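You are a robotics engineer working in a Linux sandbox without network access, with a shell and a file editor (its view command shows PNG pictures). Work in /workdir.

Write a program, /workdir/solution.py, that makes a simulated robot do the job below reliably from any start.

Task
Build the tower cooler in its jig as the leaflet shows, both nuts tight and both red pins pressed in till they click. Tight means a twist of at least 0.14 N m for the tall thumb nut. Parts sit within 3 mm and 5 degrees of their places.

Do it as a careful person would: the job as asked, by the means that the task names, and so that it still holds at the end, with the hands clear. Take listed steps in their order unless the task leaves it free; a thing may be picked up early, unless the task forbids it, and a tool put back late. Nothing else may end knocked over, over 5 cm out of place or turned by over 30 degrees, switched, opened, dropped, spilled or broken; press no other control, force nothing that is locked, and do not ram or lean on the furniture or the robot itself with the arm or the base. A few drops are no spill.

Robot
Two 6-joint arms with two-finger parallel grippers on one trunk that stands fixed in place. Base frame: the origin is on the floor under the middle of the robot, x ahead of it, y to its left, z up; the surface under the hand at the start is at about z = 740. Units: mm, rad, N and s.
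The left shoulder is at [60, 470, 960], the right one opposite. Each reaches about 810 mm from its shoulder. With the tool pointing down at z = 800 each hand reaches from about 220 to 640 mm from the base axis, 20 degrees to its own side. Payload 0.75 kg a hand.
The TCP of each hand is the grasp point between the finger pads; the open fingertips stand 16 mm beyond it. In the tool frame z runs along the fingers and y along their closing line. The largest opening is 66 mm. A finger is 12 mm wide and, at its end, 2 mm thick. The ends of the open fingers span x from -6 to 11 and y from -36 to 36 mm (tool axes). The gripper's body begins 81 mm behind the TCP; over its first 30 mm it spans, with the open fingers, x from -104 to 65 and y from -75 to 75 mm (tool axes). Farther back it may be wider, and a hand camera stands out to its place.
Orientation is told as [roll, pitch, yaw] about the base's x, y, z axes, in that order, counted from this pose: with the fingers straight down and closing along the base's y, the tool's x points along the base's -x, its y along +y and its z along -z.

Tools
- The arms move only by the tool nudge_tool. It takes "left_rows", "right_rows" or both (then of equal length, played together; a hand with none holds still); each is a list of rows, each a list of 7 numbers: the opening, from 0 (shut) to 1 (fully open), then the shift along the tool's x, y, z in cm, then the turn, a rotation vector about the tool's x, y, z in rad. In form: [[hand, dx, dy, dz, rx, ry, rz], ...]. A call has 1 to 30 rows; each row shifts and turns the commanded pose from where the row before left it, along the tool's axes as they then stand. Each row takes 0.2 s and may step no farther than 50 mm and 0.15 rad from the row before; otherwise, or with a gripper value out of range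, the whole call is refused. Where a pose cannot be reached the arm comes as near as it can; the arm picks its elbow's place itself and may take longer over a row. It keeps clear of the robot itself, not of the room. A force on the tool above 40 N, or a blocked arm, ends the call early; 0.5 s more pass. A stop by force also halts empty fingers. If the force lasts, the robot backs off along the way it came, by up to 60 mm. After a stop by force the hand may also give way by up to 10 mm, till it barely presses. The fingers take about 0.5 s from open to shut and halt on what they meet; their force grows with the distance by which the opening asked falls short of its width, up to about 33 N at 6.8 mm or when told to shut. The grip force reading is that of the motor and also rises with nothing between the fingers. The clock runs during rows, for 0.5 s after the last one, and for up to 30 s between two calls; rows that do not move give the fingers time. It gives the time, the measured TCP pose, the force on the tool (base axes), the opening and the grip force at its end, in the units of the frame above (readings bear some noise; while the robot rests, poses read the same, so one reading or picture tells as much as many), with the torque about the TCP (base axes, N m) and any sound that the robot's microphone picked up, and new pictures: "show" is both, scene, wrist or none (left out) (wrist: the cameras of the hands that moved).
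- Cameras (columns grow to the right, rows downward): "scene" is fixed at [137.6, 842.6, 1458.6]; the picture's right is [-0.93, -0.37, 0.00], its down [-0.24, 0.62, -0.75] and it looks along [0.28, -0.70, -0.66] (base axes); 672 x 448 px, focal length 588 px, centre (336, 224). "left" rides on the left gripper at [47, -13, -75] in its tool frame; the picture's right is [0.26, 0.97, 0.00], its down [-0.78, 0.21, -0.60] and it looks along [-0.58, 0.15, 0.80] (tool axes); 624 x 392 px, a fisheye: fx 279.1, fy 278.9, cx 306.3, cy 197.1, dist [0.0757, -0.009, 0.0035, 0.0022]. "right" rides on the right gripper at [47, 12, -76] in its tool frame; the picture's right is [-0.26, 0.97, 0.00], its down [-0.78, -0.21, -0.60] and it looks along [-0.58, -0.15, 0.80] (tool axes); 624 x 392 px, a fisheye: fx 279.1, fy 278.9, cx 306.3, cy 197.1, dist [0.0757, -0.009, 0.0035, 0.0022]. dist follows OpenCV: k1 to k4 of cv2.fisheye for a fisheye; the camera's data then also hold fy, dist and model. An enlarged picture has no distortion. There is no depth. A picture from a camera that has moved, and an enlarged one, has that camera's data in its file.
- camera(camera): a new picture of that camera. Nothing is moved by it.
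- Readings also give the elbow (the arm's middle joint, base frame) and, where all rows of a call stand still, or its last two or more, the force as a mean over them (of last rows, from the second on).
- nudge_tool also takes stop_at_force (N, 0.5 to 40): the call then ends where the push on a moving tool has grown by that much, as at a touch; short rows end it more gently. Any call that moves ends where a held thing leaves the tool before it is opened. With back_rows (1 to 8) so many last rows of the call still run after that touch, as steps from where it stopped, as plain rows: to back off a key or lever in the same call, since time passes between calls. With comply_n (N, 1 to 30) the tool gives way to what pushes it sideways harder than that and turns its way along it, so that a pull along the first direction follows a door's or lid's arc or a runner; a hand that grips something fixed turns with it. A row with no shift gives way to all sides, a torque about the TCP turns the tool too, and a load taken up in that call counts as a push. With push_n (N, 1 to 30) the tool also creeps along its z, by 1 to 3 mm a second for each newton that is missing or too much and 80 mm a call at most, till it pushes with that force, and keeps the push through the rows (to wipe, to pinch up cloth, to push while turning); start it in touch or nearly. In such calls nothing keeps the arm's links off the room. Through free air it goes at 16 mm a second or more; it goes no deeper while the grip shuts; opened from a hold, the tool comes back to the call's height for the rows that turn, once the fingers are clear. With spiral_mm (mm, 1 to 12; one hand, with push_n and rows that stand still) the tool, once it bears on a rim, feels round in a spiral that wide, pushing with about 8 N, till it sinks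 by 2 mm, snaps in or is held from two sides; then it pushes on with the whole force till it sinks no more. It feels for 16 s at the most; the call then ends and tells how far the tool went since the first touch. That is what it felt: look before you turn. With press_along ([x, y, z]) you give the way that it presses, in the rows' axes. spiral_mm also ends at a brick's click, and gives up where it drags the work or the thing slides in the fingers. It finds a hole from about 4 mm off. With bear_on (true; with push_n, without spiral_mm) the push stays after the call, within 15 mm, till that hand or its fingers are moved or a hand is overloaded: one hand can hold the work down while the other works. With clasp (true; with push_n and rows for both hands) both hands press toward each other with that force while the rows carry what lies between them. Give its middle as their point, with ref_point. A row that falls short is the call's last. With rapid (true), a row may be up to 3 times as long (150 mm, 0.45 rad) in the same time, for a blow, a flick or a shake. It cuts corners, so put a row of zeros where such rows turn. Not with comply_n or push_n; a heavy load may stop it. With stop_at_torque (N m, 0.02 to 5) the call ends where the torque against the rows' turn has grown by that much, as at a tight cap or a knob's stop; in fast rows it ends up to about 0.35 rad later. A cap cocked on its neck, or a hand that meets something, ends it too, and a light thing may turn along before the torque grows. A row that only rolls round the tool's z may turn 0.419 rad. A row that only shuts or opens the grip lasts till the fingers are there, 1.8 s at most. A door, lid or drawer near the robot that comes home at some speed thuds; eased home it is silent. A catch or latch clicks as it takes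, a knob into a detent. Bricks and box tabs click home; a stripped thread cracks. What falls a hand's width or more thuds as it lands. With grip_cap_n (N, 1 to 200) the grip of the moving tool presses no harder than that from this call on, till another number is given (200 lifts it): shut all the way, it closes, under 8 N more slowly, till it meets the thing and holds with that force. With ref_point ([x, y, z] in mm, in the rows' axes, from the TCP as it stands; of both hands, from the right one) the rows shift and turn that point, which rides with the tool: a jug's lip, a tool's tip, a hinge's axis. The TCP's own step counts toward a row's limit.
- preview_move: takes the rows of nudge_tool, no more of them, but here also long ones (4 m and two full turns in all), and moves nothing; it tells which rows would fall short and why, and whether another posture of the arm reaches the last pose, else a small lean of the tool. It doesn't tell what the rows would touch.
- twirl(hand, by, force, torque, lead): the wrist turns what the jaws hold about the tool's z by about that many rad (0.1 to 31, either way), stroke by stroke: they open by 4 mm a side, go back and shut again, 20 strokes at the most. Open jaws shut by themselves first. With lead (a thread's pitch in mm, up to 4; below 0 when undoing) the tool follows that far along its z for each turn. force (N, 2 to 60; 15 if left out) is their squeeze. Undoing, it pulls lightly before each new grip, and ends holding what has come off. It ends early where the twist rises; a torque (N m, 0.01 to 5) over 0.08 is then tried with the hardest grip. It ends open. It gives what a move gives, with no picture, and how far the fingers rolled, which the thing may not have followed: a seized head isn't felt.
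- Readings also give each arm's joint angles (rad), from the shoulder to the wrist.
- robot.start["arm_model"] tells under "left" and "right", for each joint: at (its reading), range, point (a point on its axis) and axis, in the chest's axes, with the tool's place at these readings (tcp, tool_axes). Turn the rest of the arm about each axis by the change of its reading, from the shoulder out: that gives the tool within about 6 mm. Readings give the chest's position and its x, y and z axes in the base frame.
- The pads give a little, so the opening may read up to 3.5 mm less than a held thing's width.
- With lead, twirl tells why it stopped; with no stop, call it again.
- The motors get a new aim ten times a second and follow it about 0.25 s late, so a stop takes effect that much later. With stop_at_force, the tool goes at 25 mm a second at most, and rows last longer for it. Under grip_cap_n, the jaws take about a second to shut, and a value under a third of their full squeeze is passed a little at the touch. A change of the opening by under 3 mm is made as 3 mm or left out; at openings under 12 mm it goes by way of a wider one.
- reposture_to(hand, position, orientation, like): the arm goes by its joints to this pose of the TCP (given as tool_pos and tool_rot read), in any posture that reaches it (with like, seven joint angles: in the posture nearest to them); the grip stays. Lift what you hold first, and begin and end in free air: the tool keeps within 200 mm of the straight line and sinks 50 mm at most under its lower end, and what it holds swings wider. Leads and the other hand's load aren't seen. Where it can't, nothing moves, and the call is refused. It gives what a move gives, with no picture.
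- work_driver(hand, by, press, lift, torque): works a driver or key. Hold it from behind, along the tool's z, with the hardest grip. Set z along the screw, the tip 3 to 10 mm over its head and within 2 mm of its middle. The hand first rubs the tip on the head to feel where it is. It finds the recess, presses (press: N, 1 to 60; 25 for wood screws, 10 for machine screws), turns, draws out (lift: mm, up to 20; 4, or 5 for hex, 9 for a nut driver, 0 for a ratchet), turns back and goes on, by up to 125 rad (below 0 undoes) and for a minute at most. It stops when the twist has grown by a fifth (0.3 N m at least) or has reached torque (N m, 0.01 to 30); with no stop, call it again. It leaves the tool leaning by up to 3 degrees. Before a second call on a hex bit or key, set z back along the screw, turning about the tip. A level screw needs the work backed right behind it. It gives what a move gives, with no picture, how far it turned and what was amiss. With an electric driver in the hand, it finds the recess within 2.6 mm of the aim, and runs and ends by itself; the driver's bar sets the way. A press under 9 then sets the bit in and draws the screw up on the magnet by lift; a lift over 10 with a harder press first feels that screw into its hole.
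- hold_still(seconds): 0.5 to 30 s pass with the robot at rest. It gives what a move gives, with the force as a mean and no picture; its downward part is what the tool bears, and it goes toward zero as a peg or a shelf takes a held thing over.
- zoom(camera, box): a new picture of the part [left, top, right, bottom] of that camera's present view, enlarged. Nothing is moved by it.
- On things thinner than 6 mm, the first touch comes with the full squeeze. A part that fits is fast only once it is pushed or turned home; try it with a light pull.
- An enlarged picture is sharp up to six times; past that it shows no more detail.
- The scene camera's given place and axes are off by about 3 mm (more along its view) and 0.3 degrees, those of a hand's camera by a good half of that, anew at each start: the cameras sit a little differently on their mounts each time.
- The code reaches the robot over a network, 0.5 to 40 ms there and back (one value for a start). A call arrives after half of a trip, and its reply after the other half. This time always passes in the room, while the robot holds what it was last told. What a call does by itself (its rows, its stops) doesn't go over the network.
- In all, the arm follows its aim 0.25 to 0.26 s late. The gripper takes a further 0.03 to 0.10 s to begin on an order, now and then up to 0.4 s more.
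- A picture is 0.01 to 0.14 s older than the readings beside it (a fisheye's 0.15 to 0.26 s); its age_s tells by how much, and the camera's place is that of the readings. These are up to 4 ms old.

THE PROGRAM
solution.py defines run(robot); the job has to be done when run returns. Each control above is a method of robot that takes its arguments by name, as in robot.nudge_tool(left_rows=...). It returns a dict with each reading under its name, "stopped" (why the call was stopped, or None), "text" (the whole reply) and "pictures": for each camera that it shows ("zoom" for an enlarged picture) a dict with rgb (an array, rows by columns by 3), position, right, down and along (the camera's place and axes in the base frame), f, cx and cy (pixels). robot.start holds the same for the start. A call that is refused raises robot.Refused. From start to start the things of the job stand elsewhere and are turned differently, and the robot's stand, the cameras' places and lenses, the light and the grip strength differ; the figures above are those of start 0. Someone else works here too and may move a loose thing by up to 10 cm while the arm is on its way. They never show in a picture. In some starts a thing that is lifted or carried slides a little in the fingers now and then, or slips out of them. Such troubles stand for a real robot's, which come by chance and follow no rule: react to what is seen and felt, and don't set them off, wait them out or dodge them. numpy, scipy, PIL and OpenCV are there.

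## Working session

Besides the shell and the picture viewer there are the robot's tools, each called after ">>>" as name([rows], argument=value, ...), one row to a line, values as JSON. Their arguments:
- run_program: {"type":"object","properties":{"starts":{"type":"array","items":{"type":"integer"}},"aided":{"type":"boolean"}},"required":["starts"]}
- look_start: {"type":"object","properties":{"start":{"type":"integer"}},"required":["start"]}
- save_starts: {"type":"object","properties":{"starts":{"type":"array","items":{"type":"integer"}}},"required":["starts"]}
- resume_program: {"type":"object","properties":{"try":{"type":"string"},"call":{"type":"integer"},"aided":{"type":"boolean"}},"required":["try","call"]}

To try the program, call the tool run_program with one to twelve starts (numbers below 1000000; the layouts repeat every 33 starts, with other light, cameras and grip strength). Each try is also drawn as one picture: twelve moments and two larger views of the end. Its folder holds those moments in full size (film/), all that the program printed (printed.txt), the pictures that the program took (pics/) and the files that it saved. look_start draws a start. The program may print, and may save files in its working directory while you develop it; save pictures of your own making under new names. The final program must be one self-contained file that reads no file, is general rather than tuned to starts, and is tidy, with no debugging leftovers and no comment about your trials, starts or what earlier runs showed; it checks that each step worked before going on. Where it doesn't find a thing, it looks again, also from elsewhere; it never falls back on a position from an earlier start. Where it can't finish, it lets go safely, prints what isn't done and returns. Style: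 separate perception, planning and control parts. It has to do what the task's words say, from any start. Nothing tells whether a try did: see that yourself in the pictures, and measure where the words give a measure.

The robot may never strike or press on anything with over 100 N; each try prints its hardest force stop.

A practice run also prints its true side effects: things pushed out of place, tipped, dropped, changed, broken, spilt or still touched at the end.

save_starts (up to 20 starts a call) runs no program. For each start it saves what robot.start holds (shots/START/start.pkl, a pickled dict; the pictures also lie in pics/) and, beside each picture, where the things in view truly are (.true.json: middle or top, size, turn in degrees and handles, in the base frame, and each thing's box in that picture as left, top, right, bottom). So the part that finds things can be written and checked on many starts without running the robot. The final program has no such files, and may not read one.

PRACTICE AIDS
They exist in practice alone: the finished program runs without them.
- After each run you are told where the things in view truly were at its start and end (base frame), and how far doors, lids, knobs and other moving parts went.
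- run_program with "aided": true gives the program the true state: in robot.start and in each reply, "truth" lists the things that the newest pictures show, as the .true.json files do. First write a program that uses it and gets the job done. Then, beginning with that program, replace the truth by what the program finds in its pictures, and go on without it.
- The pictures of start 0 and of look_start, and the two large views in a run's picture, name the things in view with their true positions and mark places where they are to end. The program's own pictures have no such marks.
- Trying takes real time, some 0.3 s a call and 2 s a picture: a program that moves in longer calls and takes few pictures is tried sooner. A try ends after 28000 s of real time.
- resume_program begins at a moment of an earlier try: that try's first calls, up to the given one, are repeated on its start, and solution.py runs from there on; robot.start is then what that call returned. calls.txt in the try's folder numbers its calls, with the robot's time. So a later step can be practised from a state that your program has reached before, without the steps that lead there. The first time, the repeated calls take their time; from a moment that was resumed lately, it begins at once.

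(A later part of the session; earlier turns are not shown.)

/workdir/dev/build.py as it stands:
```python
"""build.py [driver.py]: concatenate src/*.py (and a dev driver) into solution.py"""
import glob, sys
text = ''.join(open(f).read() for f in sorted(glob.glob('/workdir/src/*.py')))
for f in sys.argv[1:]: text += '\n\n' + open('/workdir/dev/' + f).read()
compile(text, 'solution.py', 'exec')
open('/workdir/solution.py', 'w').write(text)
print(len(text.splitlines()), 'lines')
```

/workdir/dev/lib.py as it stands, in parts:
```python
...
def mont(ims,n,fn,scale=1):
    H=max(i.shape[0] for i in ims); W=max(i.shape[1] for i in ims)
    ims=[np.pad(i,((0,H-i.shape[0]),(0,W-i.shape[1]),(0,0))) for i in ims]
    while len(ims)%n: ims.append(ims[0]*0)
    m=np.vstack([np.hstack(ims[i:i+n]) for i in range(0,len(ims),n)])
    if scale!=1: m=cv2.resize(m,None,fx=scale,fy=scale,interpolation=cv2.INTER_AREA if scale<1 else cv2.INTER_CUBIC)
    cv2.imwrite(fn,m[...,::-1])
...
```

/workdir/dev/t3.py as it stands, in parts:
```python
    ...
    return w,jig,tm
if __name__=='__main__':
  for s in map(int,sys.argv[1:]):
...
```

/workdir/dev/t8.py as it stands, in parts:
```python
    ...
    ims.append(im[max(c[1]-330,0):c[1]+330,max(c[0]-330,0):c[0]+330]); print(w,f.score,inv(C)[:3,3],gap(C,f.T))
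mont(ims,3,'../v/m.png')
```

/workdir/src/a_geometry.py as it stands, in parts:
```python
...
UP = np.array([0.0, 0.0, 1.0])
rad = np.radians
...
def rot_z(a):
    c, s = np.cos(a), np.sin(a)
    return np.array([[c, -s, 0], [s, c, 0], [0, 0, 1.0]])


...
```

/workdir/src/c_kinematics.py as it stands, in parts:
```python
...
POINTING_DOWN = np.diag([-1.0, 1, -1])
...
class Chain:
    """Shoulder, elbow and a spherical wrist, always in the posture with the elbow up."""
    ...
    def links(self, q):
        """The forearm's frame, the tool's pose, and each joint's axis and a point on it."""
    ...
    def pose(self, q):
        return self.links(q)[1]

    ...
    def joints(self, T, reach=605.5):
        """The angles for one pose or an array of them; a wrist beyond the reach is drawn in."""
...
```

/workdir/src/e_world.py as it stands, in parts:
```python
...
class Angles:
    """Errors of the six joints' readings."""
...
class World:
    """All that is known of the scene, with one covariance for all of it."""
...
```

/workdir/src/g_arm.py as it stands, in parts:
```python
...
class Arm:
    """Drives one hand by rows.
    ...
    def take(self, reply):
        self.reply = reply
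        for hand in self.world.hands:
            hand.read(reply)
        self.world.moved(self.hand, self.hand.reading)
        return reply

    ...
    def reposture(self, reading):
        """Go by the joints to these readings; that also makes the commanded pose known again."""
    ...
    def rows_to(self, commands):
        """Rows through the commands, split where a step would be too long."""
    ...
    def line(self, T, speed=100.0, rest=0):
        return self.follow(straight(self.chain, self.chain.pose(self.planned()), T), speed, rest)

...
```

```bash
cd /workdir; for s in 7 4; do echo == $s; dev/lg 015 $s | awk '/CHECKPOINT 5/{p=1} p' | grep -v eased | grep -v -e '^ ' | cut -c1-170 | head -70; done
```

```text
== 7
[190 216] CHECKPOINT 5 call 190 cpu 21 wall 224
[190 216] MOVE thumb nut [ 426.34 -332.84 750.55] right direct 3.7 lean 49.0 35.0
[192 220] pick fit thumb nut 0.45 366 [-0. -0. -1. 0.3 0. -0. ]
[198 225] gripped 21.0 33.3 [ 0.1 0.3 1.5 -0.1 -0. 0.2]
[201 233] load fit 0.53 203 [ 0. 0.4 -1.6 -1.4 8.5 -1.4]
[201 233] jig fit 0.64 188 [406.32 0.08 739.98]
[205 236] load fit 0.5 191 [ 1.2 0.4 -1.7 0.1 -1.2 1.7]
[205 236] jig fit 0.64 180 [406.23 0.09 739.98]
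[207 238] at [ 0.08 -0.07 9.45] [ 0.19 0.15 -0.13] [-5.5 -3.6 0.1] 21.0
[208 238] at [1.69 1.67 9.25] [-0.47 -0.15 0. ] [-0.5 -0.6 0.8] 21.0
[209 239] at [0.92 1.05 3.33] [-0.18 0.08 -0.06] [0.2 0.7 0.3] 21.0
[210 240] at [0.79 1.64 1.14] [-0.22 -0.04 -0.03] [ 0.3 -0.5 3.9] 21.0
[211 241] at [-0.02 1.55 -2.05] [-0.3 -0.05 0.13] [-0.5 -2.4 4.2] 21.0
[212 241] load fit 0.42 182 [-0.2 0.1 -0.3 0.6 0.9 1.3]
[212 241] jig fit 0.57 171 [406.13 0.07 739.98]
[212 241] before release [ 0.4 -0.9 -3. -1.7 0.8 0.5]
[215 244] jig fit 0.6 259 [406.1 0.03 739.98]
[215 244] seated fit 0.45 204 [ 0.2 0.1 -0.5 1. 0.2 0.3]
[215 244] stroke 2.5 15.702864370908095
[215 244] screw left 84.99999999999999 7.9709806760360165
[218 253] jig fit 0.47 211 [406.02 0.1 739.98]
[224 260] wrung 0.24 0.033 [-1.4 -1. -5.5 -0.2 -0.5 42.4] 21.0 20.7 [-5.2 6.5 -1.8]
[225 264] wrung 0.47 -0.024 [ 2.6 0.7 6.5 0.1 0.4 42.2] 18.2 0.0 [ 1.2 -1.4 -0.9]
[227 276] wrung 1.18 0.027 [ 2. 0.3 4.3 0. 0.3 42.4] 18.2 0.0 [ 2.9 -4.8 0. ]
[229 288] wrung 1.89 -0.023 [ 2. -0.1 3.9 -0.1 0.3 42.5] 18.2 0.1 [ 5.9 -6.5 -1.6]
[231 299] wrung 2.6 0.026 [ 1.7 0. 3.4 0.1 0.2 42.4] 18.2 0.1 [ 4.9 -6.4 -0.9]
[233 310] wrung 3.31 -0.012 [ 0.9 -0.5 1. -0. 0.1 42.2] 18.2 0.0 [-3.2 3.7 -1. ]
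[235 322] wrung 4.01 0.014 [-0.4 -1. -2.9 -0.1 -0.2 42.3] 18.2 0.1 [-3.3 4.4 -0.7]
[237 333] wrung 4.72 0.008 [ 1.2 -0.3 1.5 0. 0.2 42.3] 18.2 0.0 [-2.3 2.6 -0.5]
[239 344] wrung 5.43 0.017 [-2.6 -2.1 -7.9 -0.1 -0.6 42.5] 18.2 0.0 [-3.7 4.1 0.2]
[241 355] wrung 6.14 0.009 [ 1.2 0.1 2.2 -0.2 0.2 42.3] 18.2 0.0 [ 5. -5.9 0.1]
[243 366] wrung 6.85 0.016 [-0.4 -1.1 -2.7 -0.1 -0.2 42.4] 18.2 0.1 [-4.9 4.7 -0.5]
[245 377] wrung 7.56 -0.011 [-1.1 -1.1 -3.6 -0.1 -0.4 42.3] 18.2 0.1 [-4. 6.4 -0.9]
[247 388] wrung 8.26 -0.009 [ 2.8 0.8 6.7 0. 0.5 42.3] 18.2 0.1 [ 2. -1.8 -1. ]
[249 399] wrung 8.97 0.032 [-0.4 -0.3 -0.8 -0.2 -0.2 42.4] 18.2 0.0 [0.4 0.4 0.8]
[251 410] wrung 9.68 0.022 [ 0.3 -0.3 -0.3 -0.1 -0.2 42.4] 18.2 0.1 [-0.8 1.2 -1.3]
[253 422] wrung 10.39 0.034 [-1.8 -1.8 -5. -0.2 -0.6 42.5] 18.2 0.0 [ 1.2 -0.6 0.2]
[255 432] wrung 11.1 0.014 [ 0.2 -0.5 0.6 0. 0.1 42.5] 18.2 0.0 [ 2.1 -1.5 -1. ]
[257 443] wrung 11.81 0.013 [ 0.2 -0.6 -0.1 -0.2 0. 42.1] 18.2 0.1 [-0.4 -0.3 0.2]
[259 454] wrung 12.51 -0.013 [ 0.2 -0.7 0.1 -0. 0. 42.5] 18.2 0.1 [ 1.9 -0.9 -0.9]
[263 456] jig fit 0.47 240 [405.91 0.14 739.97]
[263 456] screwed fit 0.14 223 [0. 0. 0. 0. 0. 0.]
[264 456] CHECKPOINT 6 call 264 cpu 24 wall 367
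[264 456] MOVE thumb nut [275.13 -67.75 750.54] right direct 4.1 lean 49.0 35.0
[267 467] pick fit thumb nut 0.45 364 [-0.1 -4.4 -1.3 0.4 0.1 -0. ]
[273 471] gripped 21.0 33.1 [-0.9 0.1 0.8 -0.4 0.1 -0.2]
[276 477] load fit 0.53 194 [ 0.6 0.6 -1.4 0. 5.3 -0.2]
[276 477] jig fit 0.56 326 [405.81 0.13 739.99]
[280 480] load fit 0.61 190 [-0.1 -0.1 -0.2 -0.6 0.8 0. ]
[280 480] jig fit 0.58 327 [405.84 0.06 739.99]
[282 482] at [ 1.01 2.45 10.16] [0.21 0.3 0.35] [-0.8 -3.7 0. ] 21.0
[283 482] at [0.54 2.86 9.99] [0.44 0.13 0.14] [-0.8 -1.5 0.1] 21.0
[284 483] at [0.74 2.57 9.51] [0.62 0.01 0.13] [0.2 2.4 0.6] 21.0
[285 484] at [0.9 2.54 9.54] [ 0.63 -0.11 0.01] [0.1 0. 0.9] 21.0
[286 484] at [0.91 0.96 8.16] [ 0.24 -0.23 -0.21] [ 0.2 -1.8 0.4] 21.0
[287 485] at [0.04 0.24 3.32] [ 0.1 -0.11 -0.02] [0.6 0.8 0.3] 21.0
[288 486] at [0.24 0.8 2.61] [ 0.14 -0.11 0.19] [ 0.6 -0.2 2.2] 21.0
[289 487] at [ 0.57 0.6 -0.38] [ 0.14 -0.16 0.2 ] [-0.2 0.6 5.4] 21.0
[290 487] load fit 0.67 177 [-0. -0. -0.2 -0.1 0.5 -0.1]
[290 487] jig fit 0.57 282 [405.85 0.05 739.99]
[290 487] before release [-0.3 0.3 -1.1 0.3 0.1 0.1]
[293 490] jig fit 0.61 427 [405.85 0.04 739.99]
[293 490] seated fit 0.65 203 [-0.1 0.1 -0.1 0.1 -0.6 -0.1]
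[293 490] stroke 2.5 19.0
[293 490] screw left 95.0 0.041761106011627865
[297 502] jig fit 0.56 366 [405.83 0.14 739.99]
[303 510] wrung 0.26 0.016 [ 1.5 0.4 2.4 -0.2 0.4 47.5] 21.0 19.5 [-1.1 3.1 -0.3]
[304 515] wrung 0.53 -0.009 [ 0.5 -0.5 -1.3 -0. 0. 47.1] 21.0 18.3 [ 1.4 -1.7 0.3]
[306 526] wrung 1.32 0.051 [ 0.5 -0.4 -1.4 0. -0.1 47.3] 20.6 15.8 [-2.5 2.8 -0.8]
[308 540] wrung 2.11 0.083 [ 0.6 -0.4 -1.5 0. -0.1 47.1] 21.0 19.0 [0.3 0.2 0.7]
== 4
[200 243] CHECKPOINT 5 call 200 cpu 23 wall 245
[200 243] MOVE thumb nut [ 372.33 -403.43 750.53] right direct 3.8 lean 50.0 35.0
[203 252] pick fit thumb nut 0.45 364 [-0. 1. -0.7 -0. 0. -0. ]
[209 257] gripped 20.7 24.0 [-2.4 0.5 -3.6 -0.4 0.6 0.4]
[212 263] load fit 0.32 204 [-0.5 0. 0.6 0.1 5.6 -3.2]
[212 263] jig fit 0.63 198 [ 459.85 -103.25 739.91]
[216 266] load fit 0.54 164 [ 4.1 0.6 -2.7 -0.6 -8.4 4. ]
[216 266] jig fit 0.62 187 [ 459.83 -103.23 739.91]
[218 268] at [-1.64 -0.02 11.4 ] [-0.04 -0.25 0.19] [-0.3 -0.6 0.5] 20.7
[219 269] at [-2.84 -1.2 6.46] [0.37 0.14 0.1 ] [-7. -3.3 1.1] 20.7
[220 269] at [-1.65 -0.5 4.34] [0.37 0.14 0.09] [-4.7 -2.6 -0.4] 20.7
[221 270] at [-0.91 0.52 4.07] [ 0.18 -0.14 0.11] [-5.5 -3.1 4.3] 20.7
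[222 273] rubbed 1
[222 273] at [0.22 1.21 3.97] [-0.32 0.11 0.34] [-3.3 -1.1 3.2] 20.7
[223 274] at [0.63 1.83 3.78] [-0.48 -0.05 0.45] [-3.9 -2.4 5.5] 20.7
[224 277] rubbed 2
[224 277] at [2.77 2.49 3.45] [-0.76 -0.11 0.26] [-2. 0.5 5.4] 20.7
[225 277] load fit 0.51 176 [-2. 0.5 -0.6 0.6 8.6 1.9]
[225 277] jig fit 0.56 176 [ 459.87 -103.21 739.91]
[225 277] before release [-2.7 -3.8 1.5 -4.2 7.8 1.4]
[228 280] jig fit 0.6 288 [ 459.83 -103.2 739.91]
[228 280] seated fit 0.26 177 [0. 0. 0. 0. 0. 0.]
[228 280] stroke 2.5 13.0
[228 280] screw right 65.0 0.2658605300350268
[230 283] jig fit 0.5 278 [ 459.97 -103.07 739.91]
[236 290] wrung 0.18 -0.01 [ 0.3 -0.3 -0.1 0.1 -0.1 32.4] 17.7 0.0 [ 1.8 0.5 -1. ]
[237 293] wrung 0.36 0.009 [-0.3 0.4 0.6 -0.2 -0.1 32.4] 17.7 0.0 [-0.3 -0.1 -0.7]
[239 303] wrung 0.9 -0.01 [-0. -0.3 0.8 -0. -0.2 32.2] 17.7 0.0 [-0.4 0. -0.6]
[241 313] wrung 1.44 0.01 [-0.3 -0.3 1.1 -0.2 -0.2 32.1] 17.7 0.1 [ 1.1 1.4 -0.2]
[243 323] wrung 1.99 0.02 [ 0.1 -0.5 1.3 -0.1 -0.1 32. ] 17.7 0.1 [0.5 0.8 0. ]
[245 333] wrung 2.53 0.03 [-0.4 -0.3 -0.3 -0.1 -0.1 31.9] 17.7 0.0 [1.1 1.1 0.1]
[247 343] wrung 3.07 0.039 [ 0.2 0.5 -2.7 -0.2 0.1 31.9] 17.7 0.1 [-3.8 -2.6 -0.6]
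[249 352] wrung 3.61 0.03 [-0.6 0.6 -1.6 -0.1 -0.1 32.1] 17.7 0.0 [0.1 1.2 0.2]
[251 362] wrung 4.15 -0.0 [-0.5 -0.8 2.1 -0.1 -0.1 32.2] 17.7 0.0 [ 1. 0.8 -0.2]
[253 372] wrung 4.69 -0.021 [ 0. -0.2 0.8 -0.1 0. 31.9] 17.7 0.2 [ 1.8 1. -0.5]
[255 381] wrung 5.24 -0.01 [ 0.1 -0.9 1.3 -0.1 -0.1 31.9] 17.7 0.0 [0.2 1.4 0.2]
[257 391] wrung 5.78 0.021 [-0.1 -0. -0.3 -0.3 -0. 31.8] 17.7 0.2 [2.6 1.6 0.6]
[259 402] wrung 6.32 0.02 [-0.3 -0.6 0.4 -0.2 0. 31.8] 17.7 0.0 [1.7 2.3 0.1]
[261 412] wrung 6.86 -0.01 [-0.1 0.5 -3.2 -0.3 0.1 31.7] 17.7 0.1 [-3.6 -2.6 0.6]
[263 421] wrung 7.4 -0.04 [ 0. -1.9 4.4 0.4 -0.2 31.9] 17.7 0.1 [-1.6 -0.4 0. ]
[265 431] wrung 7.94 -0.01 [-0.2 -0.5 2.4 0.1 -0.1 31.9] 17.7 0.0 [ 0. 0. -0.7]
[267 441] wrung 8.49 -0.0 [-0.3 -0.8 1.3 0.1 -0.1 31.8] 17.7 0.1 [1.8 0.9 0. ]
[269 451] wrung 9.03 0.01 [-0.3 -0.7 0.9 0. 0. 31.8] 17.7 0.0 [2. 2.8 0.4]
[271 461] wrung 9.57 -0.0 [-0.3 -0.7 1.8 -0.1 -0.1 31.7] 17.7 0.1 [0.9 1.5 0. ]
[273 471] wrung 10.11 0.02 [-0.5 -0.5 0.7 -0.2 -0.1 31.8] 17.7 0.1 [-0.1 0.8 -0.2]
[275 481] wrung 10.65 -0.0 [-0.3 -0.9 -0. -0.1 -0.1 31.6] 17.7 0.1 [ 2. 1.1 -0.7]
[277 491] wrung 11.19 0.03 [ 0.5 0.8 -4.7 -0.3 0.1 31.4] 17.7 0.2 [-2.9 -1.5 -0.4]
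[279 501] wrung 11.74 -0.011 [-0.2 -1.9 6.1 0.2 -0.3 31.8] 17.7 0.0 [-1.9 -1.9 -1. ]
[281 511] wrung 12.28 0.02 [-0.5 -0.2 1.9 -0.1 -0.1 31.5] 17.7 0.0 [0.3 1.5 0. ]
[285 514] jig fit 0.51 283 [ 460.02 -103.06 739.92]
[285 514] screwed fit 0.14 224 [0. 0. 0. 0. 0. 0.]
[286 514] CHECKPOINT 6 call 286 cpu 26 wall 411
[286 514] MOVE thumb nut [ 567.41 -185.42 750.53] right direct 5.7 lean 28.0 60.0
[288 517] pick fit thumb nut 0.43 377 [-0. 0.2 -0.6 0.5 0. -0. ]
[294 522] gripped 20.7 23.7 [ 0.4 0.6 0.2 0. -0.1 -0. ]
[297 529] load fit 0.68 162 [-1. -0. 0.7 -0.2 -0.3 0.3]
[297 529] jig fit 0.55 471 [ 460.1 -103.05 739.94]
[301 531] load fit 0.71 166 [ 0. -0. -0. -0. -0.4 0. ]
[301 531] jig fit 0.55 432 [ 460.07 -103.02 739.94]
[303 533] at [-0.81 -0.37 9.99] [-0.23 0.06 0.14] [-0.9 -5.4 1.8] 20.7
[304 533] at [-0.53 -0.69 4.83] [-0.11 -0.09 -0.11] [-2.2 -5.6 1.3] 20.7
[305 534] at [ 0.06 -0.55 2.39] [ 0.02 -0.42 -0.07] [-1.2 -5. 1.6] 20.7
[306 535] at [ 0.12 -0.17 1.08] [-0.12 -0.4 0.14] [-3.5 -7.3 4.1] 20.7
[307 536] at [0.51 0.25 1.11] [ 0.01 -0.49 0.17] [-2.3 -2.9 6.8] 20.7
[308 536] at [0.83 0.51 1.13] [ 0.25 -0.55 0.06] [-4.9 -6.4 9.1] 20.7
[309 537] at [1.14 0.75 0.95] [ 0.44 -0.63 0.07] [ -8. -11.2 14.5] 20.7
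[310 537] load fit 0.74 175 [ 0.1 0.1 -0.1 0.1 -0.4 0.1]
[310 537] jig fit 0.52 375 [ 460.08 -102.97 739.94]
[310 537] before release [-0.8 0.7 0.7 0.3 -0.2 0.3]
[313 540] jig fit 0.58 500 [ 460.07 -102.98 739.94]
```

```bash
cd /workdir; for s in 9 18; do echo == $s; dev/lg 015 $s | awk '/CHECKPOINT 5/{p=1} p' | grep -v eased | grep -v -e '^ ' | cut -c1-170 | head -50; done
```

```text
== 9
[207 259] CHECKPOINT 5 call 207 cpu 24 wall 252
[207 259] MOVE thumb nut [233.25 -9.51 750.53] right direct 4.9 lean 44.0 40.0
[210 267] pick fit thumb nut 0.46 395 [-0.3 0.1 -3.6 0. 0.1 -0. ]
[211 268] EXTRA nudge_tool {'right hand out of reach, approached as far as the arm can': "row 1 (row 1: the arm would meet the robot's body; short by 13.0 mm and 0.0 rad)
[212 268] EXTRA nudge_tool {'right hand out of reach, approached as far as the arm can': "row 1 (row 1: the arm would meet the robot's body; short by 19.0 mm and 0.0 rad)
[213 269] EXTRA nudge_tool {'right hand out of reach, approached as far as the arm can': "row 1 (row 1: the arm would meet the robot's body; short by 22.0 mm and 0.0 rad)
[214 270] EXTRA nudge_tool {'right hand out of reach, approached as far as the arm can': "row 1 (row 1: the arm would meet the robot's body; short by 26.0 mm and 0.0 rad)
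[215 271] EXTRA nudge_tool {'right hand out of reach, approached as far as the arm can': "row 1 (row 1: the arm would meet the robot's body; short by 25.0 mm and 0.0 rad)
[216 272] gripped 0.0 24.0 [ 0.5 0.4 -55.8 0.1 0.6 0.2]
[220 278] MOVE thumb nut [233.92 -9.15 750.56] right direct 4.9 lean 50.0 35.0
[222 284] pick fit thumb nut 0.43 380 [ 0.1 -0.9 1.1 -1.3 0. 0.1]
[224 286] EXTRA nudge_tool {'right hand out of reach, approached as far as the arm can': "row 2 (row 2: the arm would meet the robot's body; short by 15.0 mm and 0.017 ra
[225 287] EXTRA nudge_tool {'right hand out of reach, approached as far as the arm can': "row 1 (row 1: the arm would meet the robot's body; short by 38.0 mm and 0.035 ra
[226 288] EXTRA nudge_tool {'right hand out of reach, approached as far as the arm can': "row 1 (row 1: the arm would meet the robot's body; short by 38.0 mm and 0.035 ra
[227 288] EXTRA nudge_tool {'right hand out of reach, approached as far as the arm can': "row 1 (row 1: the arm would meet the robot's body; short by 39.0 mm and 0.035 ra
[228 289] gripped 0.0 25.5 [ 33.7 23.1 -81.9 -2.1 3.6 1.3]
[232 298] MOVE thumb nut [233.63 -7.64 750.53] right direct 4.8 lean 44.0 40.0
[235 310] pick fit thumb nut 0.32 43 [0. 0. 0. 0. 0. 0.]
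[237 315] MOVE thumb nut [233.24 -9.64 750.54] right direct 4.9 lean 44.0 40.0
[239 322] pick fit thumb nut 0.38 367 [ 0.1 -0.3 0.9 -1.6 -0. 0.2]
[241 324] EXTRA nudge_tool {'right hand out of reach, approached as far as the arm can': "row 3 (row 3: the arm would meet the robot's body; short by 30.0 mm and 0.052 ra
[242 324] EXTRA nudge_tool {'right hand out of reach, approached as far as the arm can': "row 1 (row 1: the arm would meet the robot's body; short by 41.0 mm and 0.087 ra
[243 325] EXTRA nudge_tool {'right hand out of reach, approached as far as the arm can': "row 1 (row 1: the arm would meet the robot's body; short by 47.0 mm and 0.07 rad
[244 326] EXTRA nudge_tool {'right hand out of reach, approached as far as the arm can': "row 1 (row 1: the arm would meet the robot's body; short by 36.0 mm and 0.052 ra
[245 327] gripped 0.0 25.8 [ -92.9 -21.6 -198.7 3.4 -15.4 -0.4]
[250 338] EXTRA nudge_tool {'right hand out of reach, approached as far as the arm can': 'row 2 (row 2: joint 5 at its end (1 is at the shoulder); short by 38.0 mm and 0.
[252 339] EXTRA nudge_tool {'right hand out of reach, approached as far as the arm can': 'row 1 (row 1: joint 5 at its end (1 is at the shoulder); short by 11.0 mm and 0.
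[264 372] EXTRA nudge_tool {'right hand out of reach, approached as far as the arm can': 'row 27 (row 27: joint 5 at its end (1 is at the shoulder); short by 9.0 mm and 0
[282 399] EXTRA nudge_tool {'right hand out of reach, approached as far as the arm can': 'row 2 (row 2: joint 5 at its end (1 is at the shoulder); short by 19.0 mm and 0.
[286 403] EXTRA nudge_tool {'right hand out of reach, approached as far as the arm can': 'row 4 (row 4: joint 5 at its end (1 is at the shoulder); short by 27.0 mm and 0.
[289 406] Traceback (most recent call last):
<run_path>.Misplaced: <<run_path>.Thing object at 0x7fe1bfe9f070>

During handling of the above exception, another exception occurred:

Traceback (most recent call last):
<run_path>.Stuck: a thumb nut was not found

== 18
[209 225] CHECKPOINT 5 call 209 cpu 22 wall 235
[209 225] MOVE thumb nut [ 435.45 -466.37 750.55] right direct 6.8 lean 53.0 31.0
[211 231] pick fit thumb nut 0.43 333 [-0.3 3.4 -3. -0.2 0. 0. ]
[217 236] gripped 20.9 32.0 [-0.3 -1. -0.1 -0. 0.1 -0.1]
[220 243] load fit 0.63 175 [0.6 0.3 0.1 0.2 1.2 1.5]
[220 243] jig fit 0.54 156 [451.51 50.53 739.91]
[224 246] load fit 0.63 164 [-0. -0.1 0.1 -0.3 0.1 0.3]
[224 246] jig fit 0.62 138 [451.52 50.54 739.91]
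[226 248] at [ 0.13 -1.5 7.94] [-0.13 0.35 -0.17] [-1.1 -2.3 0.8] 20.9
[227 248] at [ 0.13 -1.5 7.74] [-0.13 0.35 -0.17] [-1. -2.5 2. ] 20.9
[228 249] at [-0.13 -1.97 5.24] [-0.17 0.47 -0.1 ] [-5. -5.9 0.6] 20.9
[229 250] at [1.21 0.04 6.04] [ 0.08 -0.06 -0.27] [-0.6 -0.3 1.6] 20.9
[230 250] at [1.98 1.16 3.84] [ 0.01 -0.59 0.13] [1.5 1. 2.7] 20.9
[231 251] at [3.43 1.39 1.95] [-0.25 -0.99 0.23] [ 1.1 -3. 4.1] 20.9
[232 254] rubbed 1
[232 254] at [ 1.11 -0.09 -0.97] [-0.17 -0.24 0.17] [1.7 0.5 5. ] 20.9
[233 254] load fit 0.72 153 [ 0. -0.1 0.4 -0.3 -0.7 -0.8]
[233 254] jig fit 0.53 124 [451.53 50.5 739.91]
[233 254] before release [ 0.2 0.3 -1.7 0.4 -0.9 -0.3]
[236 257] jig fit 0.53 219 [451.54 50.52 739.92]
[236 257] seated fit 0.74 160 [ 0.1 0. -0.8 -0.2 -0.9 0.5]
[236 257] stroke 2.5 17.294383241643974
[236 257] screw left 90.0 4.8533364787136355
[240 270] jig fit 0.51 238 [453.04 49.43 739.92]
[246 278] wrung 0.25 0.041 [-1.8 -2.7 -9.5 0. -0.6 44.7] 20.6 19.5 [-5.9 2.7 -2.1]
[247 282] wrung 0.5 0.016 [ -1.3 -2.4 -10.6 -0. -0.3 45. ] 20.8 18.4 [-13.3 10.5 -5.4]
[249 294] wrung 1.25 0.075 [ -2.1 -4.5 -15.1 0.1 -0.6 44.8] 20.6 20.3 [-16.2 11.4 -5.4]
[251 306] wrung 2.0 0.05 [-2. -1.7 -6.3 -0.1 -0.8 45. ] 21.1 18.4 [ 4.1 -6.3 7.1]
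[253 317] wrung 2.75 0.025 [ -5. -1.5 -15.6 -0.4 -1.2 44.7] 18.4 0.0 [-8.2 7. 0.4]
[255 329] wrung 3.5 0.05 [-1.3 -0.6 -3.6 0.1 -0.4 44.8] 20.6 20.3 [ 3.3 -3.8 -0.3]
[257 340] wrung 4.25 -0.022 [ -6.2 -1.1 -15.3 -0.5 -1.6 44.9] 17.8 0.1 [-2.6 1.9 0.7]
[259 351] wrung 5.0 0.006 [ -3.5 -4. -11.6 0. -0.9 45.1] 20.8 18.5 [-0.3 -1.1 0.9]
[261 362] wrung 5.75 0.047 [ -4.7 -0.7 -11.3 -0.5 -1.2 45. ] 17.9 0.1 [ 2.5 -2.1 0.6]
[263 374] wrung 6.5 0.03 [ -6.7 0.4 -18.3 -0.6 -1.6 44.6] 18.0 0.2 [-6.6 6.8 0.7]
[265 384] wrung 7.25 0.011 [ -5.1 -0.8 -14.8 -0.4 -1.2 45. ] 18.2 0.1 [-6.5 6.3 0.6]
[267 397] wrung 8.0 0.047 [ -2.6 -5.1 -11.7 -0.2 -0.8 45. ] 20.6 17.4 [-7.5 4.4 -3.3]
[269 409] wrung 8.75 0.045 [-2.8 -2.6 -8.4 -0.2 -0.9 44.7] 18.1 1.1 [ 4. -5.6 7.4]
[271 420] wrung 9.5 0.004 [ -5.9 -2.6 -22.9 -0.6 -1.5 44.9] 18.1 0.1 [-7.2 8.8 1.4]
[273 432] wrung 10.25 0.008 [ -4.1 -2.2 -15.6 -0.4 -1.1 44.8] 18.1 0.1 [-7.9 7.1 0.2]
[275 444] wrung 11.0 0.027 [-3.6 -1. -9. -0.4 -0.8 44.8] 17.8 0.0 [ 3.9 -3.3 0.8]
[277 455] wrung 11.75 -0.008 [ -5.4 -1.3 -13.7 -0.5 -1.3 44.8] 17.8 0.0 [ 1.7 -1.7 1.3]
[279 467] wrung 12.5 0.029 [-2.9 -0.9 -8. -0.3 -0.7 44.6] 17.8 0.1 [ 2.2 -3.9 0.8]
[283 470] jig fit 0.51 266 [453.34 49.17 739.92]
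[283 470] screwed fit 0.61 227 [ 0.1 -0.2 -0.3 0.5 -0.1 -0.2]
[284 470] CHECKPOINT 6 call 284 cpu 25 wall 451
[284 470] Traceback (most recent call last):
<run_path>.Stuck: the thumb nut is out of reach
```

```bash
cd /workdir/dev; cat > k2.py <<'EOF'
from lib import *
import matplotlib; matplotlib.use('Agg'); import matplotlib.pyplot as plt
def load(run):
    A=pickle.load(open(f'../runs/{run}/arm.pkl','rb')); out=[]
    for c,name,cmd,goal,rd,head,tr,F,Tq,ld in A:
        ch=Chain(name,Angles()); _,T,axes,pts=ch.links(rd)
        tau=(np.cross(axes,T[:3,3]-pts)@np.array(F))/1000+axes@np.array(Tq)
        lever=(T[:3,3]-pts[1])@np.cross(axes[1],UP)
        out.append(dict(c=c,name=name,cmd=cmd,goal=goal,q=rd,head=head,tau=tau,F=np.array(F),lever=lever,load=ld,T=T,ch=ch))
    return out
if __name__=='__main__':
    fig,ax=plt.subplots(2,3,figsize=(15,8))
    for r,col in zip(sys.argv[1:],'rgbk'):
        D=load(r)
        for j in range(6):
            a=ax.flat[j]; a.scatter([np.degrees(d['cmd'][j]-d['q'][j]) for d in D],[d['tau'][j] for d in D],s=6,c=col); a.set_title('J%d'%(j+1)); a.grid(True)
    ax.flat[1].set_xlim(-7,2)
    plt.tight_layout(); plt.savefig('../v/m.png',dpi=80)
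EOF
python3 k2.py 015_start7 015_start18 015_start4
```

```text
Traceback (most recent call last):
  File "/workdir/dev/k2.py", line 2, in <module>
    import matplotlib; matplotlib.use('Agg'); import matplotlib.pyplot as plt
    ^^^^^^^^^^^^^^^^^
ModuleNotFoundError: No module named 'matplotlib'
```

```bash
cd /workdir/dev; cat >> lib.py <<'EOF'
def plot(panels,n=3,fn='/workdir/v/m.png',W=430,H=300):
    """panels: (title,[(xs,ys,colour[,line])...][,xlim,ylim])"""
    ims=[]; C=dict(r=(220,0,0),g=(0,150,0),b=(0,0,230),k=(0,0,0),m=(200,0,200),o=(255,140,0),c=(0,170,170))
    for p in panels:
        im=np.full((H,W,3),255,'u1'); X=np.concatenate([np.asarray(s[0],float) for s in p[1]]); Y=np.concatenate([np.asarray(s[1],float) for s in p[1]])
        xl=p[2] if len(p)>2 and p[2] else (X.min(),X.max()+1e-9); yl=p[3] if len(p)>3 and p[3] else (Y.min(),Y.max()+1e-9)
        f=lambda x,y:(int(40+(x-xl[0])/(xl[1]-xl[0])*(W-50)),int(H-22-(y-yl[0])/(yl[1]-yl[0])*(H-42)))
        for lim,hor in((xl,0),(yl,1)):
            st=10**np.floor(np.log10((lim[1]-lim[0])/3)); st*=5 if (lim[1]-lim[0])/st>20 else 2 if (lim[1]-lim[0])/st>9 else 1
            for v in np.arange(np.ceil(lim[0]/st)*st,lim[1],st):
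                a,b=(f(xl[0],v),f(xl[1],v)) if hor else (f(v,yl[0]),f(v,yl[1])); cv2.line(im,a,b,(225,225,225))
                cv2.putText(im,'%g'%round(v,6),(2,a[1]+4) if hor else (a[0]-10,H-6),0,.38,(0,0,0))
        for s in p[1]:
            pts=[f(x,y) for x,y in zip(s[0],s[1]) if np.isfinite(x+y)]
            for q in pts: cv2.circle(im,q,1 if len(pts)>150 else 2,C[s[2]],-1)
            if len(s)>3: cv2.polylines(im,[np.array(pts)],False,C[s[2]])
        cv2.putText(im,p[0],(50,14),0,.5,(0,0,0)); ims.append(im)
    mont(ims,n,fn)
EOF
cat > k2.py <<'EOF'
from lib import *
def load(run):
    A=pickle.load(open(f'../runs/{run}/arm.pkl','rb')); out=[]
    for c,name,cmd,goal,rd,head,tr,F,Tq,ld in A:
        ch=Chain(name,Angles()); _,T,axes,pts=ch.links(rd)
        tau=(np.cross(axes,T[:3,3]-pts)@np.array(F))/1000+axes@np.array(Tq)
        lever=(T[:3,3]-pts[1])@np.cross(axes[1],UP)
        out.append(dict(c=c,name=name,cmd=cmd,goal=goal,q=rd,head=head,tau=tau,F=np.array(F),lever=lever,load=ld,T=T,ch=ch))
    return out
if __name__=='__main__':
    Ds=[load(r) for r in sys.argv[1:]]
    plot([('J%d tau vs cmd-q'%(j+1),[([np.degrees(d['cmd'][j]-d['q'][j]) for d in D],[d['tau'][j] for d in D],c) for D,c in zip(Ds,'rgbk')],[(-1.5,1.5),(-6,1),(-2,1),(-1.5,1.5),(-1.5,1.5),(-1.5,1.5)][j]) for j in range(6)])
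EOF
python3 k2.py 015_start7 015_start18 015_start4
```

```text
(no output)
```

View /workdir/v/m.png

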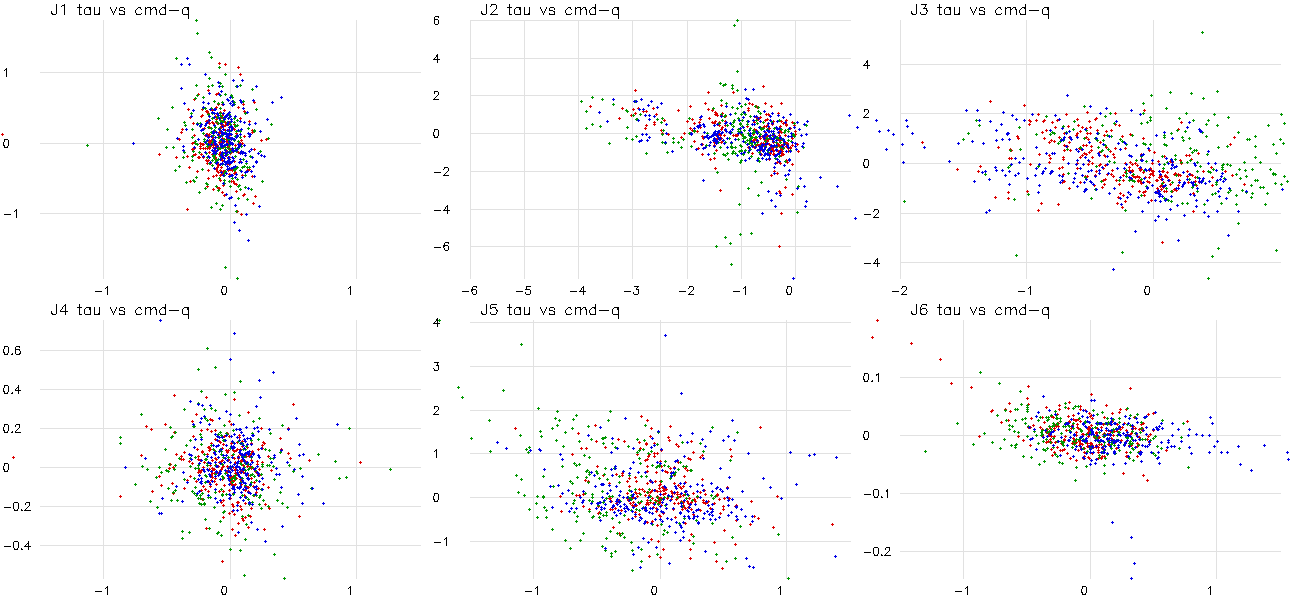

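```bash
cd /workdir/dev; cat x_fric.py; cat > k3.py <<'EOF'
from k2 import *
D=load(sys.argv[1]); a,b=int(sys.argv[2]),int(sys.argv[3])
for d in D:
    if a<=d['c']<=b: print(d['c'],d['name'][0],'cmd-q',np.degrees(d['cmd']-d['q']),'q23',np.degrees(d['q'][1:3]),'c23',np.degrees(d['cmd'][1:3]),'tau',d['tau'][:5].round(1),'z %.1f'%d['T'][2,3])
EOF
python3 k3.py 015_start18 238 256; python3 k3.py 015_start7 216 232
```

```text
import pickle, time
def run(robot):
    world=World(robot.start); arms=[Arm(robot,world,h) for h in world.hands]
    LOG=[]
    def park(a): return a.chain.joints(pose(rot_z(-a.chain.side)@POINTING_DOWN,(250,-a.chain.side*560,1050)))
    def log(a,tag): LOG.append((a.name,tag,a.reply['t'],a.chain.joints(a.aim),a.hand.reading,a.reply[a.name+'_force'],a.reply[a.name+'_torque']))
    arms[1].reposture(park(arms[1])); a=arms[0]
    q0=a.chain.joints(pose(rot_z(-.5)@POINTING_DOWN,(440,100,930)))
    a.reposture(q0); log(a,'big')
    d=rad(np.array([.1,.3,.15,.15,.15,.15]))
    seq=list(range(1,13))+list(range(11,-1,-1))
    for tag in ('row','row2','rep'):
        for k in seq:
            q=q0+k*d
            if tag=='rep': a.reposture(q)
            else: a.send([a.chain.pose(q)]*(1 if tag=='row' else 3))
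            log(a,tag)
    for k in seq:
        q=q0+k*d*[1,0,0,0,0,0]; a.send([a.chain.pose(q)]); log(a,'j1')
    for k in range(6):
        a.take(robot.hold_still(seconds=2)); log(a,'hold')
    pickle.dump(LOG,open('data.pkl','wb'))
238 r cmd-q [-0.24 -1.18 -0.46  0.19  0.94  0.21] q23 [-30.04 124.28] c23 [-31.22 123.82] tau [ 0.3  0.1 -1.1  0.2 -0.8] z 1027.9
239 l cmd-q [ 0.05 -1.07 -0.08  0.13 -0.66 -0.38] q23 [63.39 27.24] c23 [62.32 27.15] tau [-0.4  1.3  2.  -0.1  1.9] z 839.0
241 l cmd-q [ 0.06 -0.59 -0.71  0.11 -0.41 -0.19] q23 [64.6  26.38] c23 [64.   25.67] tau [0.2 0.6 1.5 0.1 1.8] z 831.3
242 l cmd-q [ 0.06 -0.82 -0.99  0.13  0.26 -0.23] q23 [65.42 27.5 ] c23 [64.6  26.52] tau [ 0.3 -1.2 -1.3  0.1 -0.9] z 816.7
243 l cmd-q [ 0.04 -0.86  0.55  0.22 -0.92 -0.29] q23 [65.88 25.76] c23 [65.02 26.3 ] tau [ 0.6 -0.5 -0.2  0.1  0. ] z 821.3
244 l cmd-q [ 0.03 -0.56  0.07  0.26 -0.36 -0.27] q23 [65.92 26.76] c23 [65.36 26.83] tau [ 0.  -0.4  0.3  0.   0.7] z 815.8
245 l cmd-q [ 0.01 -0.67 -0.05  0.34 -0.06 -0.39] q23 [66.25 26.94] c23 [65.59 26.89] tau [-0.  -1.  -0.9  0.  -0.6] z 811.4
246 l cmd-q [-0.16 -1.17  0.1  -0.23 -0.94 -0.5 ] q23 [65.6  26.42] c23 [64.42 26.52] tau [1.3 2.4 2.2 0.4 1.5] z 821.0
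247 l cmd-q [-0.16 -1.12  0.38 -0.03 -1.1  -0.21] q23 [65.6 26.2] c23 [64.48 26.59] tau [0.9 5.7 5.3 0.2 3.5] z 822.0
248 l cmd-q [-0.13 -1.3   0.51  0.09 -0.63 -0.67] q23 [65.78 26.07] c23 [64.48 26.59] tau [ 0.8 -5.5 -3.4  0.4 -1. ] z 821.0
249 l cmd-q [-0.26 -1.08  1.17 -0.25 -1.74 -0.55] q23 [65.56 25.42] c23 [64.48 26.59] tau [1.7 6.  5.8 0.5 4.1] z 826.6
250 l cmd-q [ 0.16 -1.    1.35  0.16 -1.03 -0.52] q23 [65.48 25.24] c23 [64.48 26.59] tau [-0.2 -1.4 -0.9 -0.  -0.3] z 828.8
251 l cmd-q [-0.08 -0.81 -1.08 -0.12  0.52 -0.09] q23 [65.29 27.67] c23 [64.48 26.59] tau [ 1.1 -5.3 -3.7  0.5 -1.5] z 817.8
252 l cmd-q [-0.26 -1.25  0.73 -0.18 -0.56 -0.5 ] q23 [65.73 25.86] c23 [64.48 26.59] tau [ 1.6 -1.4 -0.3  0.6  0.5] z 822.8
253 l cmd-q [-0.05 -0.96  1.01  0.03 -0.96 -0.4 ] q23 [65.45 25.58] c23 [64.48 26.59] tau [0.3 1.1 2.  0.1 2. ] z 827.3
254 l cmd-q [-0.03 -1.28  1.41  0.04 -0.89 -0.62] q23 [65.77 25.18] c23 [64.49 26.59] tau [-0.2 -0.5 -0.4 -0.1 -0.3] z 826.1
255 l cmd-q [ 0.03 -1.4  -0.41 -0.2   0.04 -0.11] q23 [65.89 27.  ] c23 [64.49 26.59] tau [ 0.3 -0.3 -0.7  0.3 -0.7] z 814.8
256 l cmd-q [-0.04 -0.43  1.31  0.1  -1.24 -0.63] q23 [64.91 25.29] c23 [64.49 26.59] tau [-0.2  0.6  2.  -0.1  2.5] z 834.7
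216 r cmd-q [-0.39 -1.3  -0.11 -0.3   0.51 -0.34] q23 [-30.67 124.48] c23 [-31.97 124.37] tau [ 0.2 -0.1 -1.1  0.2 -0.7] z 1028.8
217 l cmd-q [ 0.03 -0.45 -0.52 -0.02 -0.1  -0.22] q23 [61.88 29.19] c23 [61.43 28.67] tau [ 0.3  1.5  2.1 -0.   1.8] z 845.8
219 l cmd-q [-0.01 -0.13 -0.7   0.01  0.22  0.01] q23 [62.58 30.38] c23 [62.45 29.68] tau [-0.3  0.1  0.5 -0.1  0.6] z 832.2
220 l cmd-q [-0.03 -0.32 -0.13  0.04 -0.4  -0.08] q23 [63.5  29.86] c23 [63.18 29.73] tau [ 0.2 -1.  -0.5  0.1 -0. ] z 825.2
221 l cmd-q [-0.05 -0.42 -0.59  0.08 -0.51  0.01] q23 [64.31 30.26] c23 [63.89 29.67] tau [0.5 0.6 1.5 0.2 1.6] z 814.5
222 l cmd-q [-0.04 -0.87 -0.27  0.06 -0.02  0.11] q23 [65.27 29.35] c23 [64.4  29.08] tau [ 0.3 -0.7 -0.8  0.1 -0.6] z 809.7
223 l cmd-q [-0.05 -0.88 -0.34  0.09 -0.04  0.16] q23 [65.32 29.52] c23 [64.44 29.18] tau [0.1 0.4 0.5 0.  0.4] z 808.2
224 l cmd-q [-0.06 -1.15 -0.5   0.13 -0.07 -0.3 ] q23 [64.38 29.78] c23 [63.22 29.28] tau [-0.2  2.2  2.3 -0.1  1.6] z 816.9
225 l cmd-q [-0.06 -1.8  -1.55 -0.02  0.78 -0.2 ] q23 [65.02 30.82] c23 [63.22 29.28] tau [ 0.   0.1 -0.3 -0.  -0.5] z 804.4
226 l cmd-q [-0.06 -1.95 -0.56  0.06 -0.09 -0.19] q23 [65.16 29.84] c23 [63.22 29.28] tau [-0.4  1.4  1.4 -0.2  0.9] z 808.0
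227 l cmd-q [-0.06 -1.78 -1.15 -0.    0.43 -0.13] q23 [65.   30.42] c23 [63.22 29.28] tau [ 0.5 -0.8 -1.2  0.2 -1. ] z 806.7
228 l cmd-q [-0.13 -1.66 -1.82  0.    0.93  0.02] q23 [64.88 31.1 ] c23 [63.21 29.28] tau [-0.5  1.6  0.8 -0.2  0. ] z 804.4
229 l cmd-q [-0.13 -1.7  -1.25  0.08  0.49 -0.05] q23 [64.91 30.52] c23 [63.21 29.28] tau [-0.1 -0.3 -1.4 -0.  -1.6] z 807.1
230 l cmd-q [-0.08 -1.66 -0.28  0.04 -0.09 -0.36] q23 [64.87 29.55] c23 [63.21 29.28] tau [-0.1 -0.7 -1.4  0.  -1.3] z 812.8
231 l cmd-q [-0.05 -1.71 -1.14 -0.06  0.45 -0.12] q23 [64.92 30.42] c23 [63.21 29.28] tau [ 0.2 -0.6 -1.4  0.1 -1.5] z 807.6
232 l cmd-q [-0.06 -1.53 -1.06  0.17  0.32 -0.31] q23 [64.75 30.34] c23 [63.21 29.28] tau [ 0.1  0.6  1.  -0.   0.9] z 809.8
```

```bash
cd /workdir; ls runs/015_start7 runs/002_start0 runs/003_start0 runs/004_start0; sed -n 222,232p runs/015_start7/calls.txt | cut -c1-300; cat dev/kin0.py | head -50; cat dev/k1.py
```

```text
runs/002_start0:
calls.txt
film
film.png
pics
printed.txt
solution.py
z0.png
z1.png
z10.png
z11.png
z2.png
z3.png
z4.png
z5.png
z6.png
z7.png
z8.png
z9.png

runs/003_start0:
calls.txt
film
film.png
pics
printed.txt
solution.py
zs.pkl

runs/004_start0:
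calls.txt
film
film.png
pics
printed.txt
solution.py

runs/015_start7:
arm.pkl
calls.txt
ck_00.pkl
ck_01.pkl
ck_02.pkl
ck_03.pkl
ck_04.pkl
ck_05.pkl
ck_06.pkl
film
film.png
log.txt
ov
pics
printed.txt
solution.py
222 256.2 s nudge_tool
223 256.9 s nudge_tool
224 260.4 s nudge_tool
225 264.5 s nudge_tool
226 272.5 s nudge_tool
227 276.0 s nudge_tool
228 284.1 s nudge_tool
229 287.6 s nudge_tool
230 295.5 s nudge_tool
231 299.1 s nudge_tool
232 306.8 s nudge_tool
import numpy as np, pickle, time, os
import cv2
from scipy.spatial.transform import Rotation as Rot
R0=np.diag([-1.,1,-1])
SIDE={'left':-1,'right':1}
def rz(a): c,s=np.cos(a),np.sin(a); return np.array([[c,-s,0],[s,c,0],[0,0,1.]])
def ry(a): c,s=np.cos(a),np.sin(a); return np.array([[c,0,s],[0,1.,0],[-s,0,c]])
def rx(a): c,s=np.cos(a),np.sin(a); return np.array([[1.,0,0],[0,c,-s],[0,s,c]])
def TT(R,p):
    T=np.eye(4); T[:3,:3]=R; T[:3,3]=p; return T
UP=np.hypot(300,60); OFF=np.arctan2(60,300)
def fk(h,q):
    s=SIDE[h]; S=np.array([60,-470*s,960.])
    A=rz(s*q[0]); E=S+A@ry(q[1])@[60,0,300.]
    B=A@ry(q[1]+q[2]); W=E+B@[0,0,300.]
    R=B@rz(s*q[3])@ry(q[4])@rz(s*q[5])
    return TT(R,W+200*R[:,2])
def ik(h,T):
    s=SIDE[h]; S=np.array([60,-470*s,960.])
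    w=T[:3,3]-200*T[:3,2]-S; d=np.linalg.norm(w)
    if d>600: return None
    az=np.arctan2(w[1],w[0]); el=np.arctan2(np.hypot(w[0],w[1]),w[2])
    a=np.arccos((UP**2+d*d-300**2)/(2*UP*d)); b=np.pi-np.arccos((UP**2+300**2-d*d)/(2*UP*300))
    q2=el-a-OFF; q3=b+OFF
    M=(rz(az)@ry(q2+q3)).T@T[:3,:3]
    q5=np.arccos(np.clip(M[2,2],-1,1)); q4=np.arctan2(M[1,2],M[0,2]); q6=np.arctan2(M[2,1],-M[2,0])
    q=np.array([s*az,q2,q3,s*q4,q5,s*q6])
    if abs(q[3])>2.9 or q5>2.15 or abs(q[5])>2.95 or q2>1.2: return None
    return q
def rpy(R): return Rot.from_matrix(R@R0.T).as_euler('xyz')
def readpose(r,h): return TT(Rot.from_euler('xyz',r[h+'_tool_rot']).as_matrix()@R0,r[h+'_tool_pos'])
def rep(robot,h,T):
    q=ik(h,T)
    return robot.reposture_to(hand=h,position=[float(x) for x in T[:3,3]],orientation=[float(x) for x in rpy(T[:3,:3])],like=[float(x) for x in np.insert(q,2,0)])
def fish(t,p):
    t=np.atleast_2d(t); r=np.hypot(*t.T)+1e-9; th=np.arctan(r); k=p['dist']
    td=th*(1+k[0]*th**2+k[1]*th**4+k[2]*th**6+k[3]*th**8)
    return t*(td/r)[:,None]*[p['f'],p['fy']]+[p['cx'],p['cy']]
def strip(r): return {k:v for k,v in r.items() if k not in('pictures','text')}
from lib import *
import sys,glob
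R=[]
for f in sys.argv[1:]:
  for g in glob.glob(f'../runs/{f}*/arm.pkl'):
    for n,h,c,goal,q,hd,tr,F,M,load in pickle.load(open(g,'rb')):
        ch=Chain(h); T=ch.pose(q); J=ch.slopes(q)
        tau=J[:3].T@(np.array(F)@T[:3,:3])/1000+J[3:].T@(np.array(M)@T[:3,:3])
        R.append(np.r_[c-q,tau,hd,tr,norm(F)])
R=np.array(R); print(len(R))
for j in range(6):
    for s in (1,-1):
        m=(R[:,12+j]==s); x=R[m,j]; y=-R[m,6+j]
        A=np.c_[x,np.ones(len(x))]; k=np.linalg.lstsq(A,y,rcond=None)[0]
        lo=m&(R[:,24]<4)
        print(j+1,s,m.sum(),'k',k.round(2),'res',np.std(A@k-y).round(3),'tau sd',y.std().round(2),'lag free',np.degrees(np.percentile(R[lo,j],[10,50,90])).round(2),'model',np.degrees(np.median(R[lo,18+j])).round(2))
```

```bash
cd /workdir; cat > dev/x_id.py <<'EOF'
def run(robot):
    world=World(robot.start); arms=[Arm(robot,world,h) for h in world.hands]
    LOG=[]
    a=arms[0]; ch=a.chain
    arms[1].reposture(arms[1].chain.joints(pose(rot_z(-1)@POINTING_DOWN,(260,-470,1030))))
    def log(tag): LOG.append((tag,a.command.copy(),{k:v for k,v in a.reply.items() if k not in('pictures','truth')}))
    def send(qs): a.take(robot.nudge_tool(left_rows=a.rows_to(qs)))
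    for q3 in (27,40,70):
        q2=62-(q3-27)*.55-8
        q0=rad([45,q2,q3,0,180-q2-q3,20.]); 
        a.reposture(q0); c0=q0+rad([0,-1.5,-.3,0,0,0]); send([c0]); log((q3,'start'))
        for k in range(5): send([c0]); log((q3,'zero'))
        for k in range(10): send([c0+rad([0,0,0,0,0,40*((k+1)%2)])]); log((q3,'roll'))
        for k in range(6): a.opening=28 if k%2 else 18; send([c0]); log((q3,'grip'))
        for k in range(8):
            T=ch.pose(c0); send([c0+rad([.5*((k+1)%2),0,0,0,0,0])]); log((q3,'j1'))
        for k in list(range(1,9))+list(range(7,-9,-1))+list(range(-7,1)): send([c0+rad([0,.35*k,0,0,0,0])]); log((q3,'j2'))
        for k in list(range(1,5))+list(range(3,-5,-1))+list(range(-3,1)): send([c0+rad([0,0,.35*k,0,0,0])]); log((q3,'j3'))
    pickle.dump(LOG,open('data.pkl','wb'))
EOF
python3 dev/build.py x_dbg.py x_id.py
```

```text
2251 lines
```

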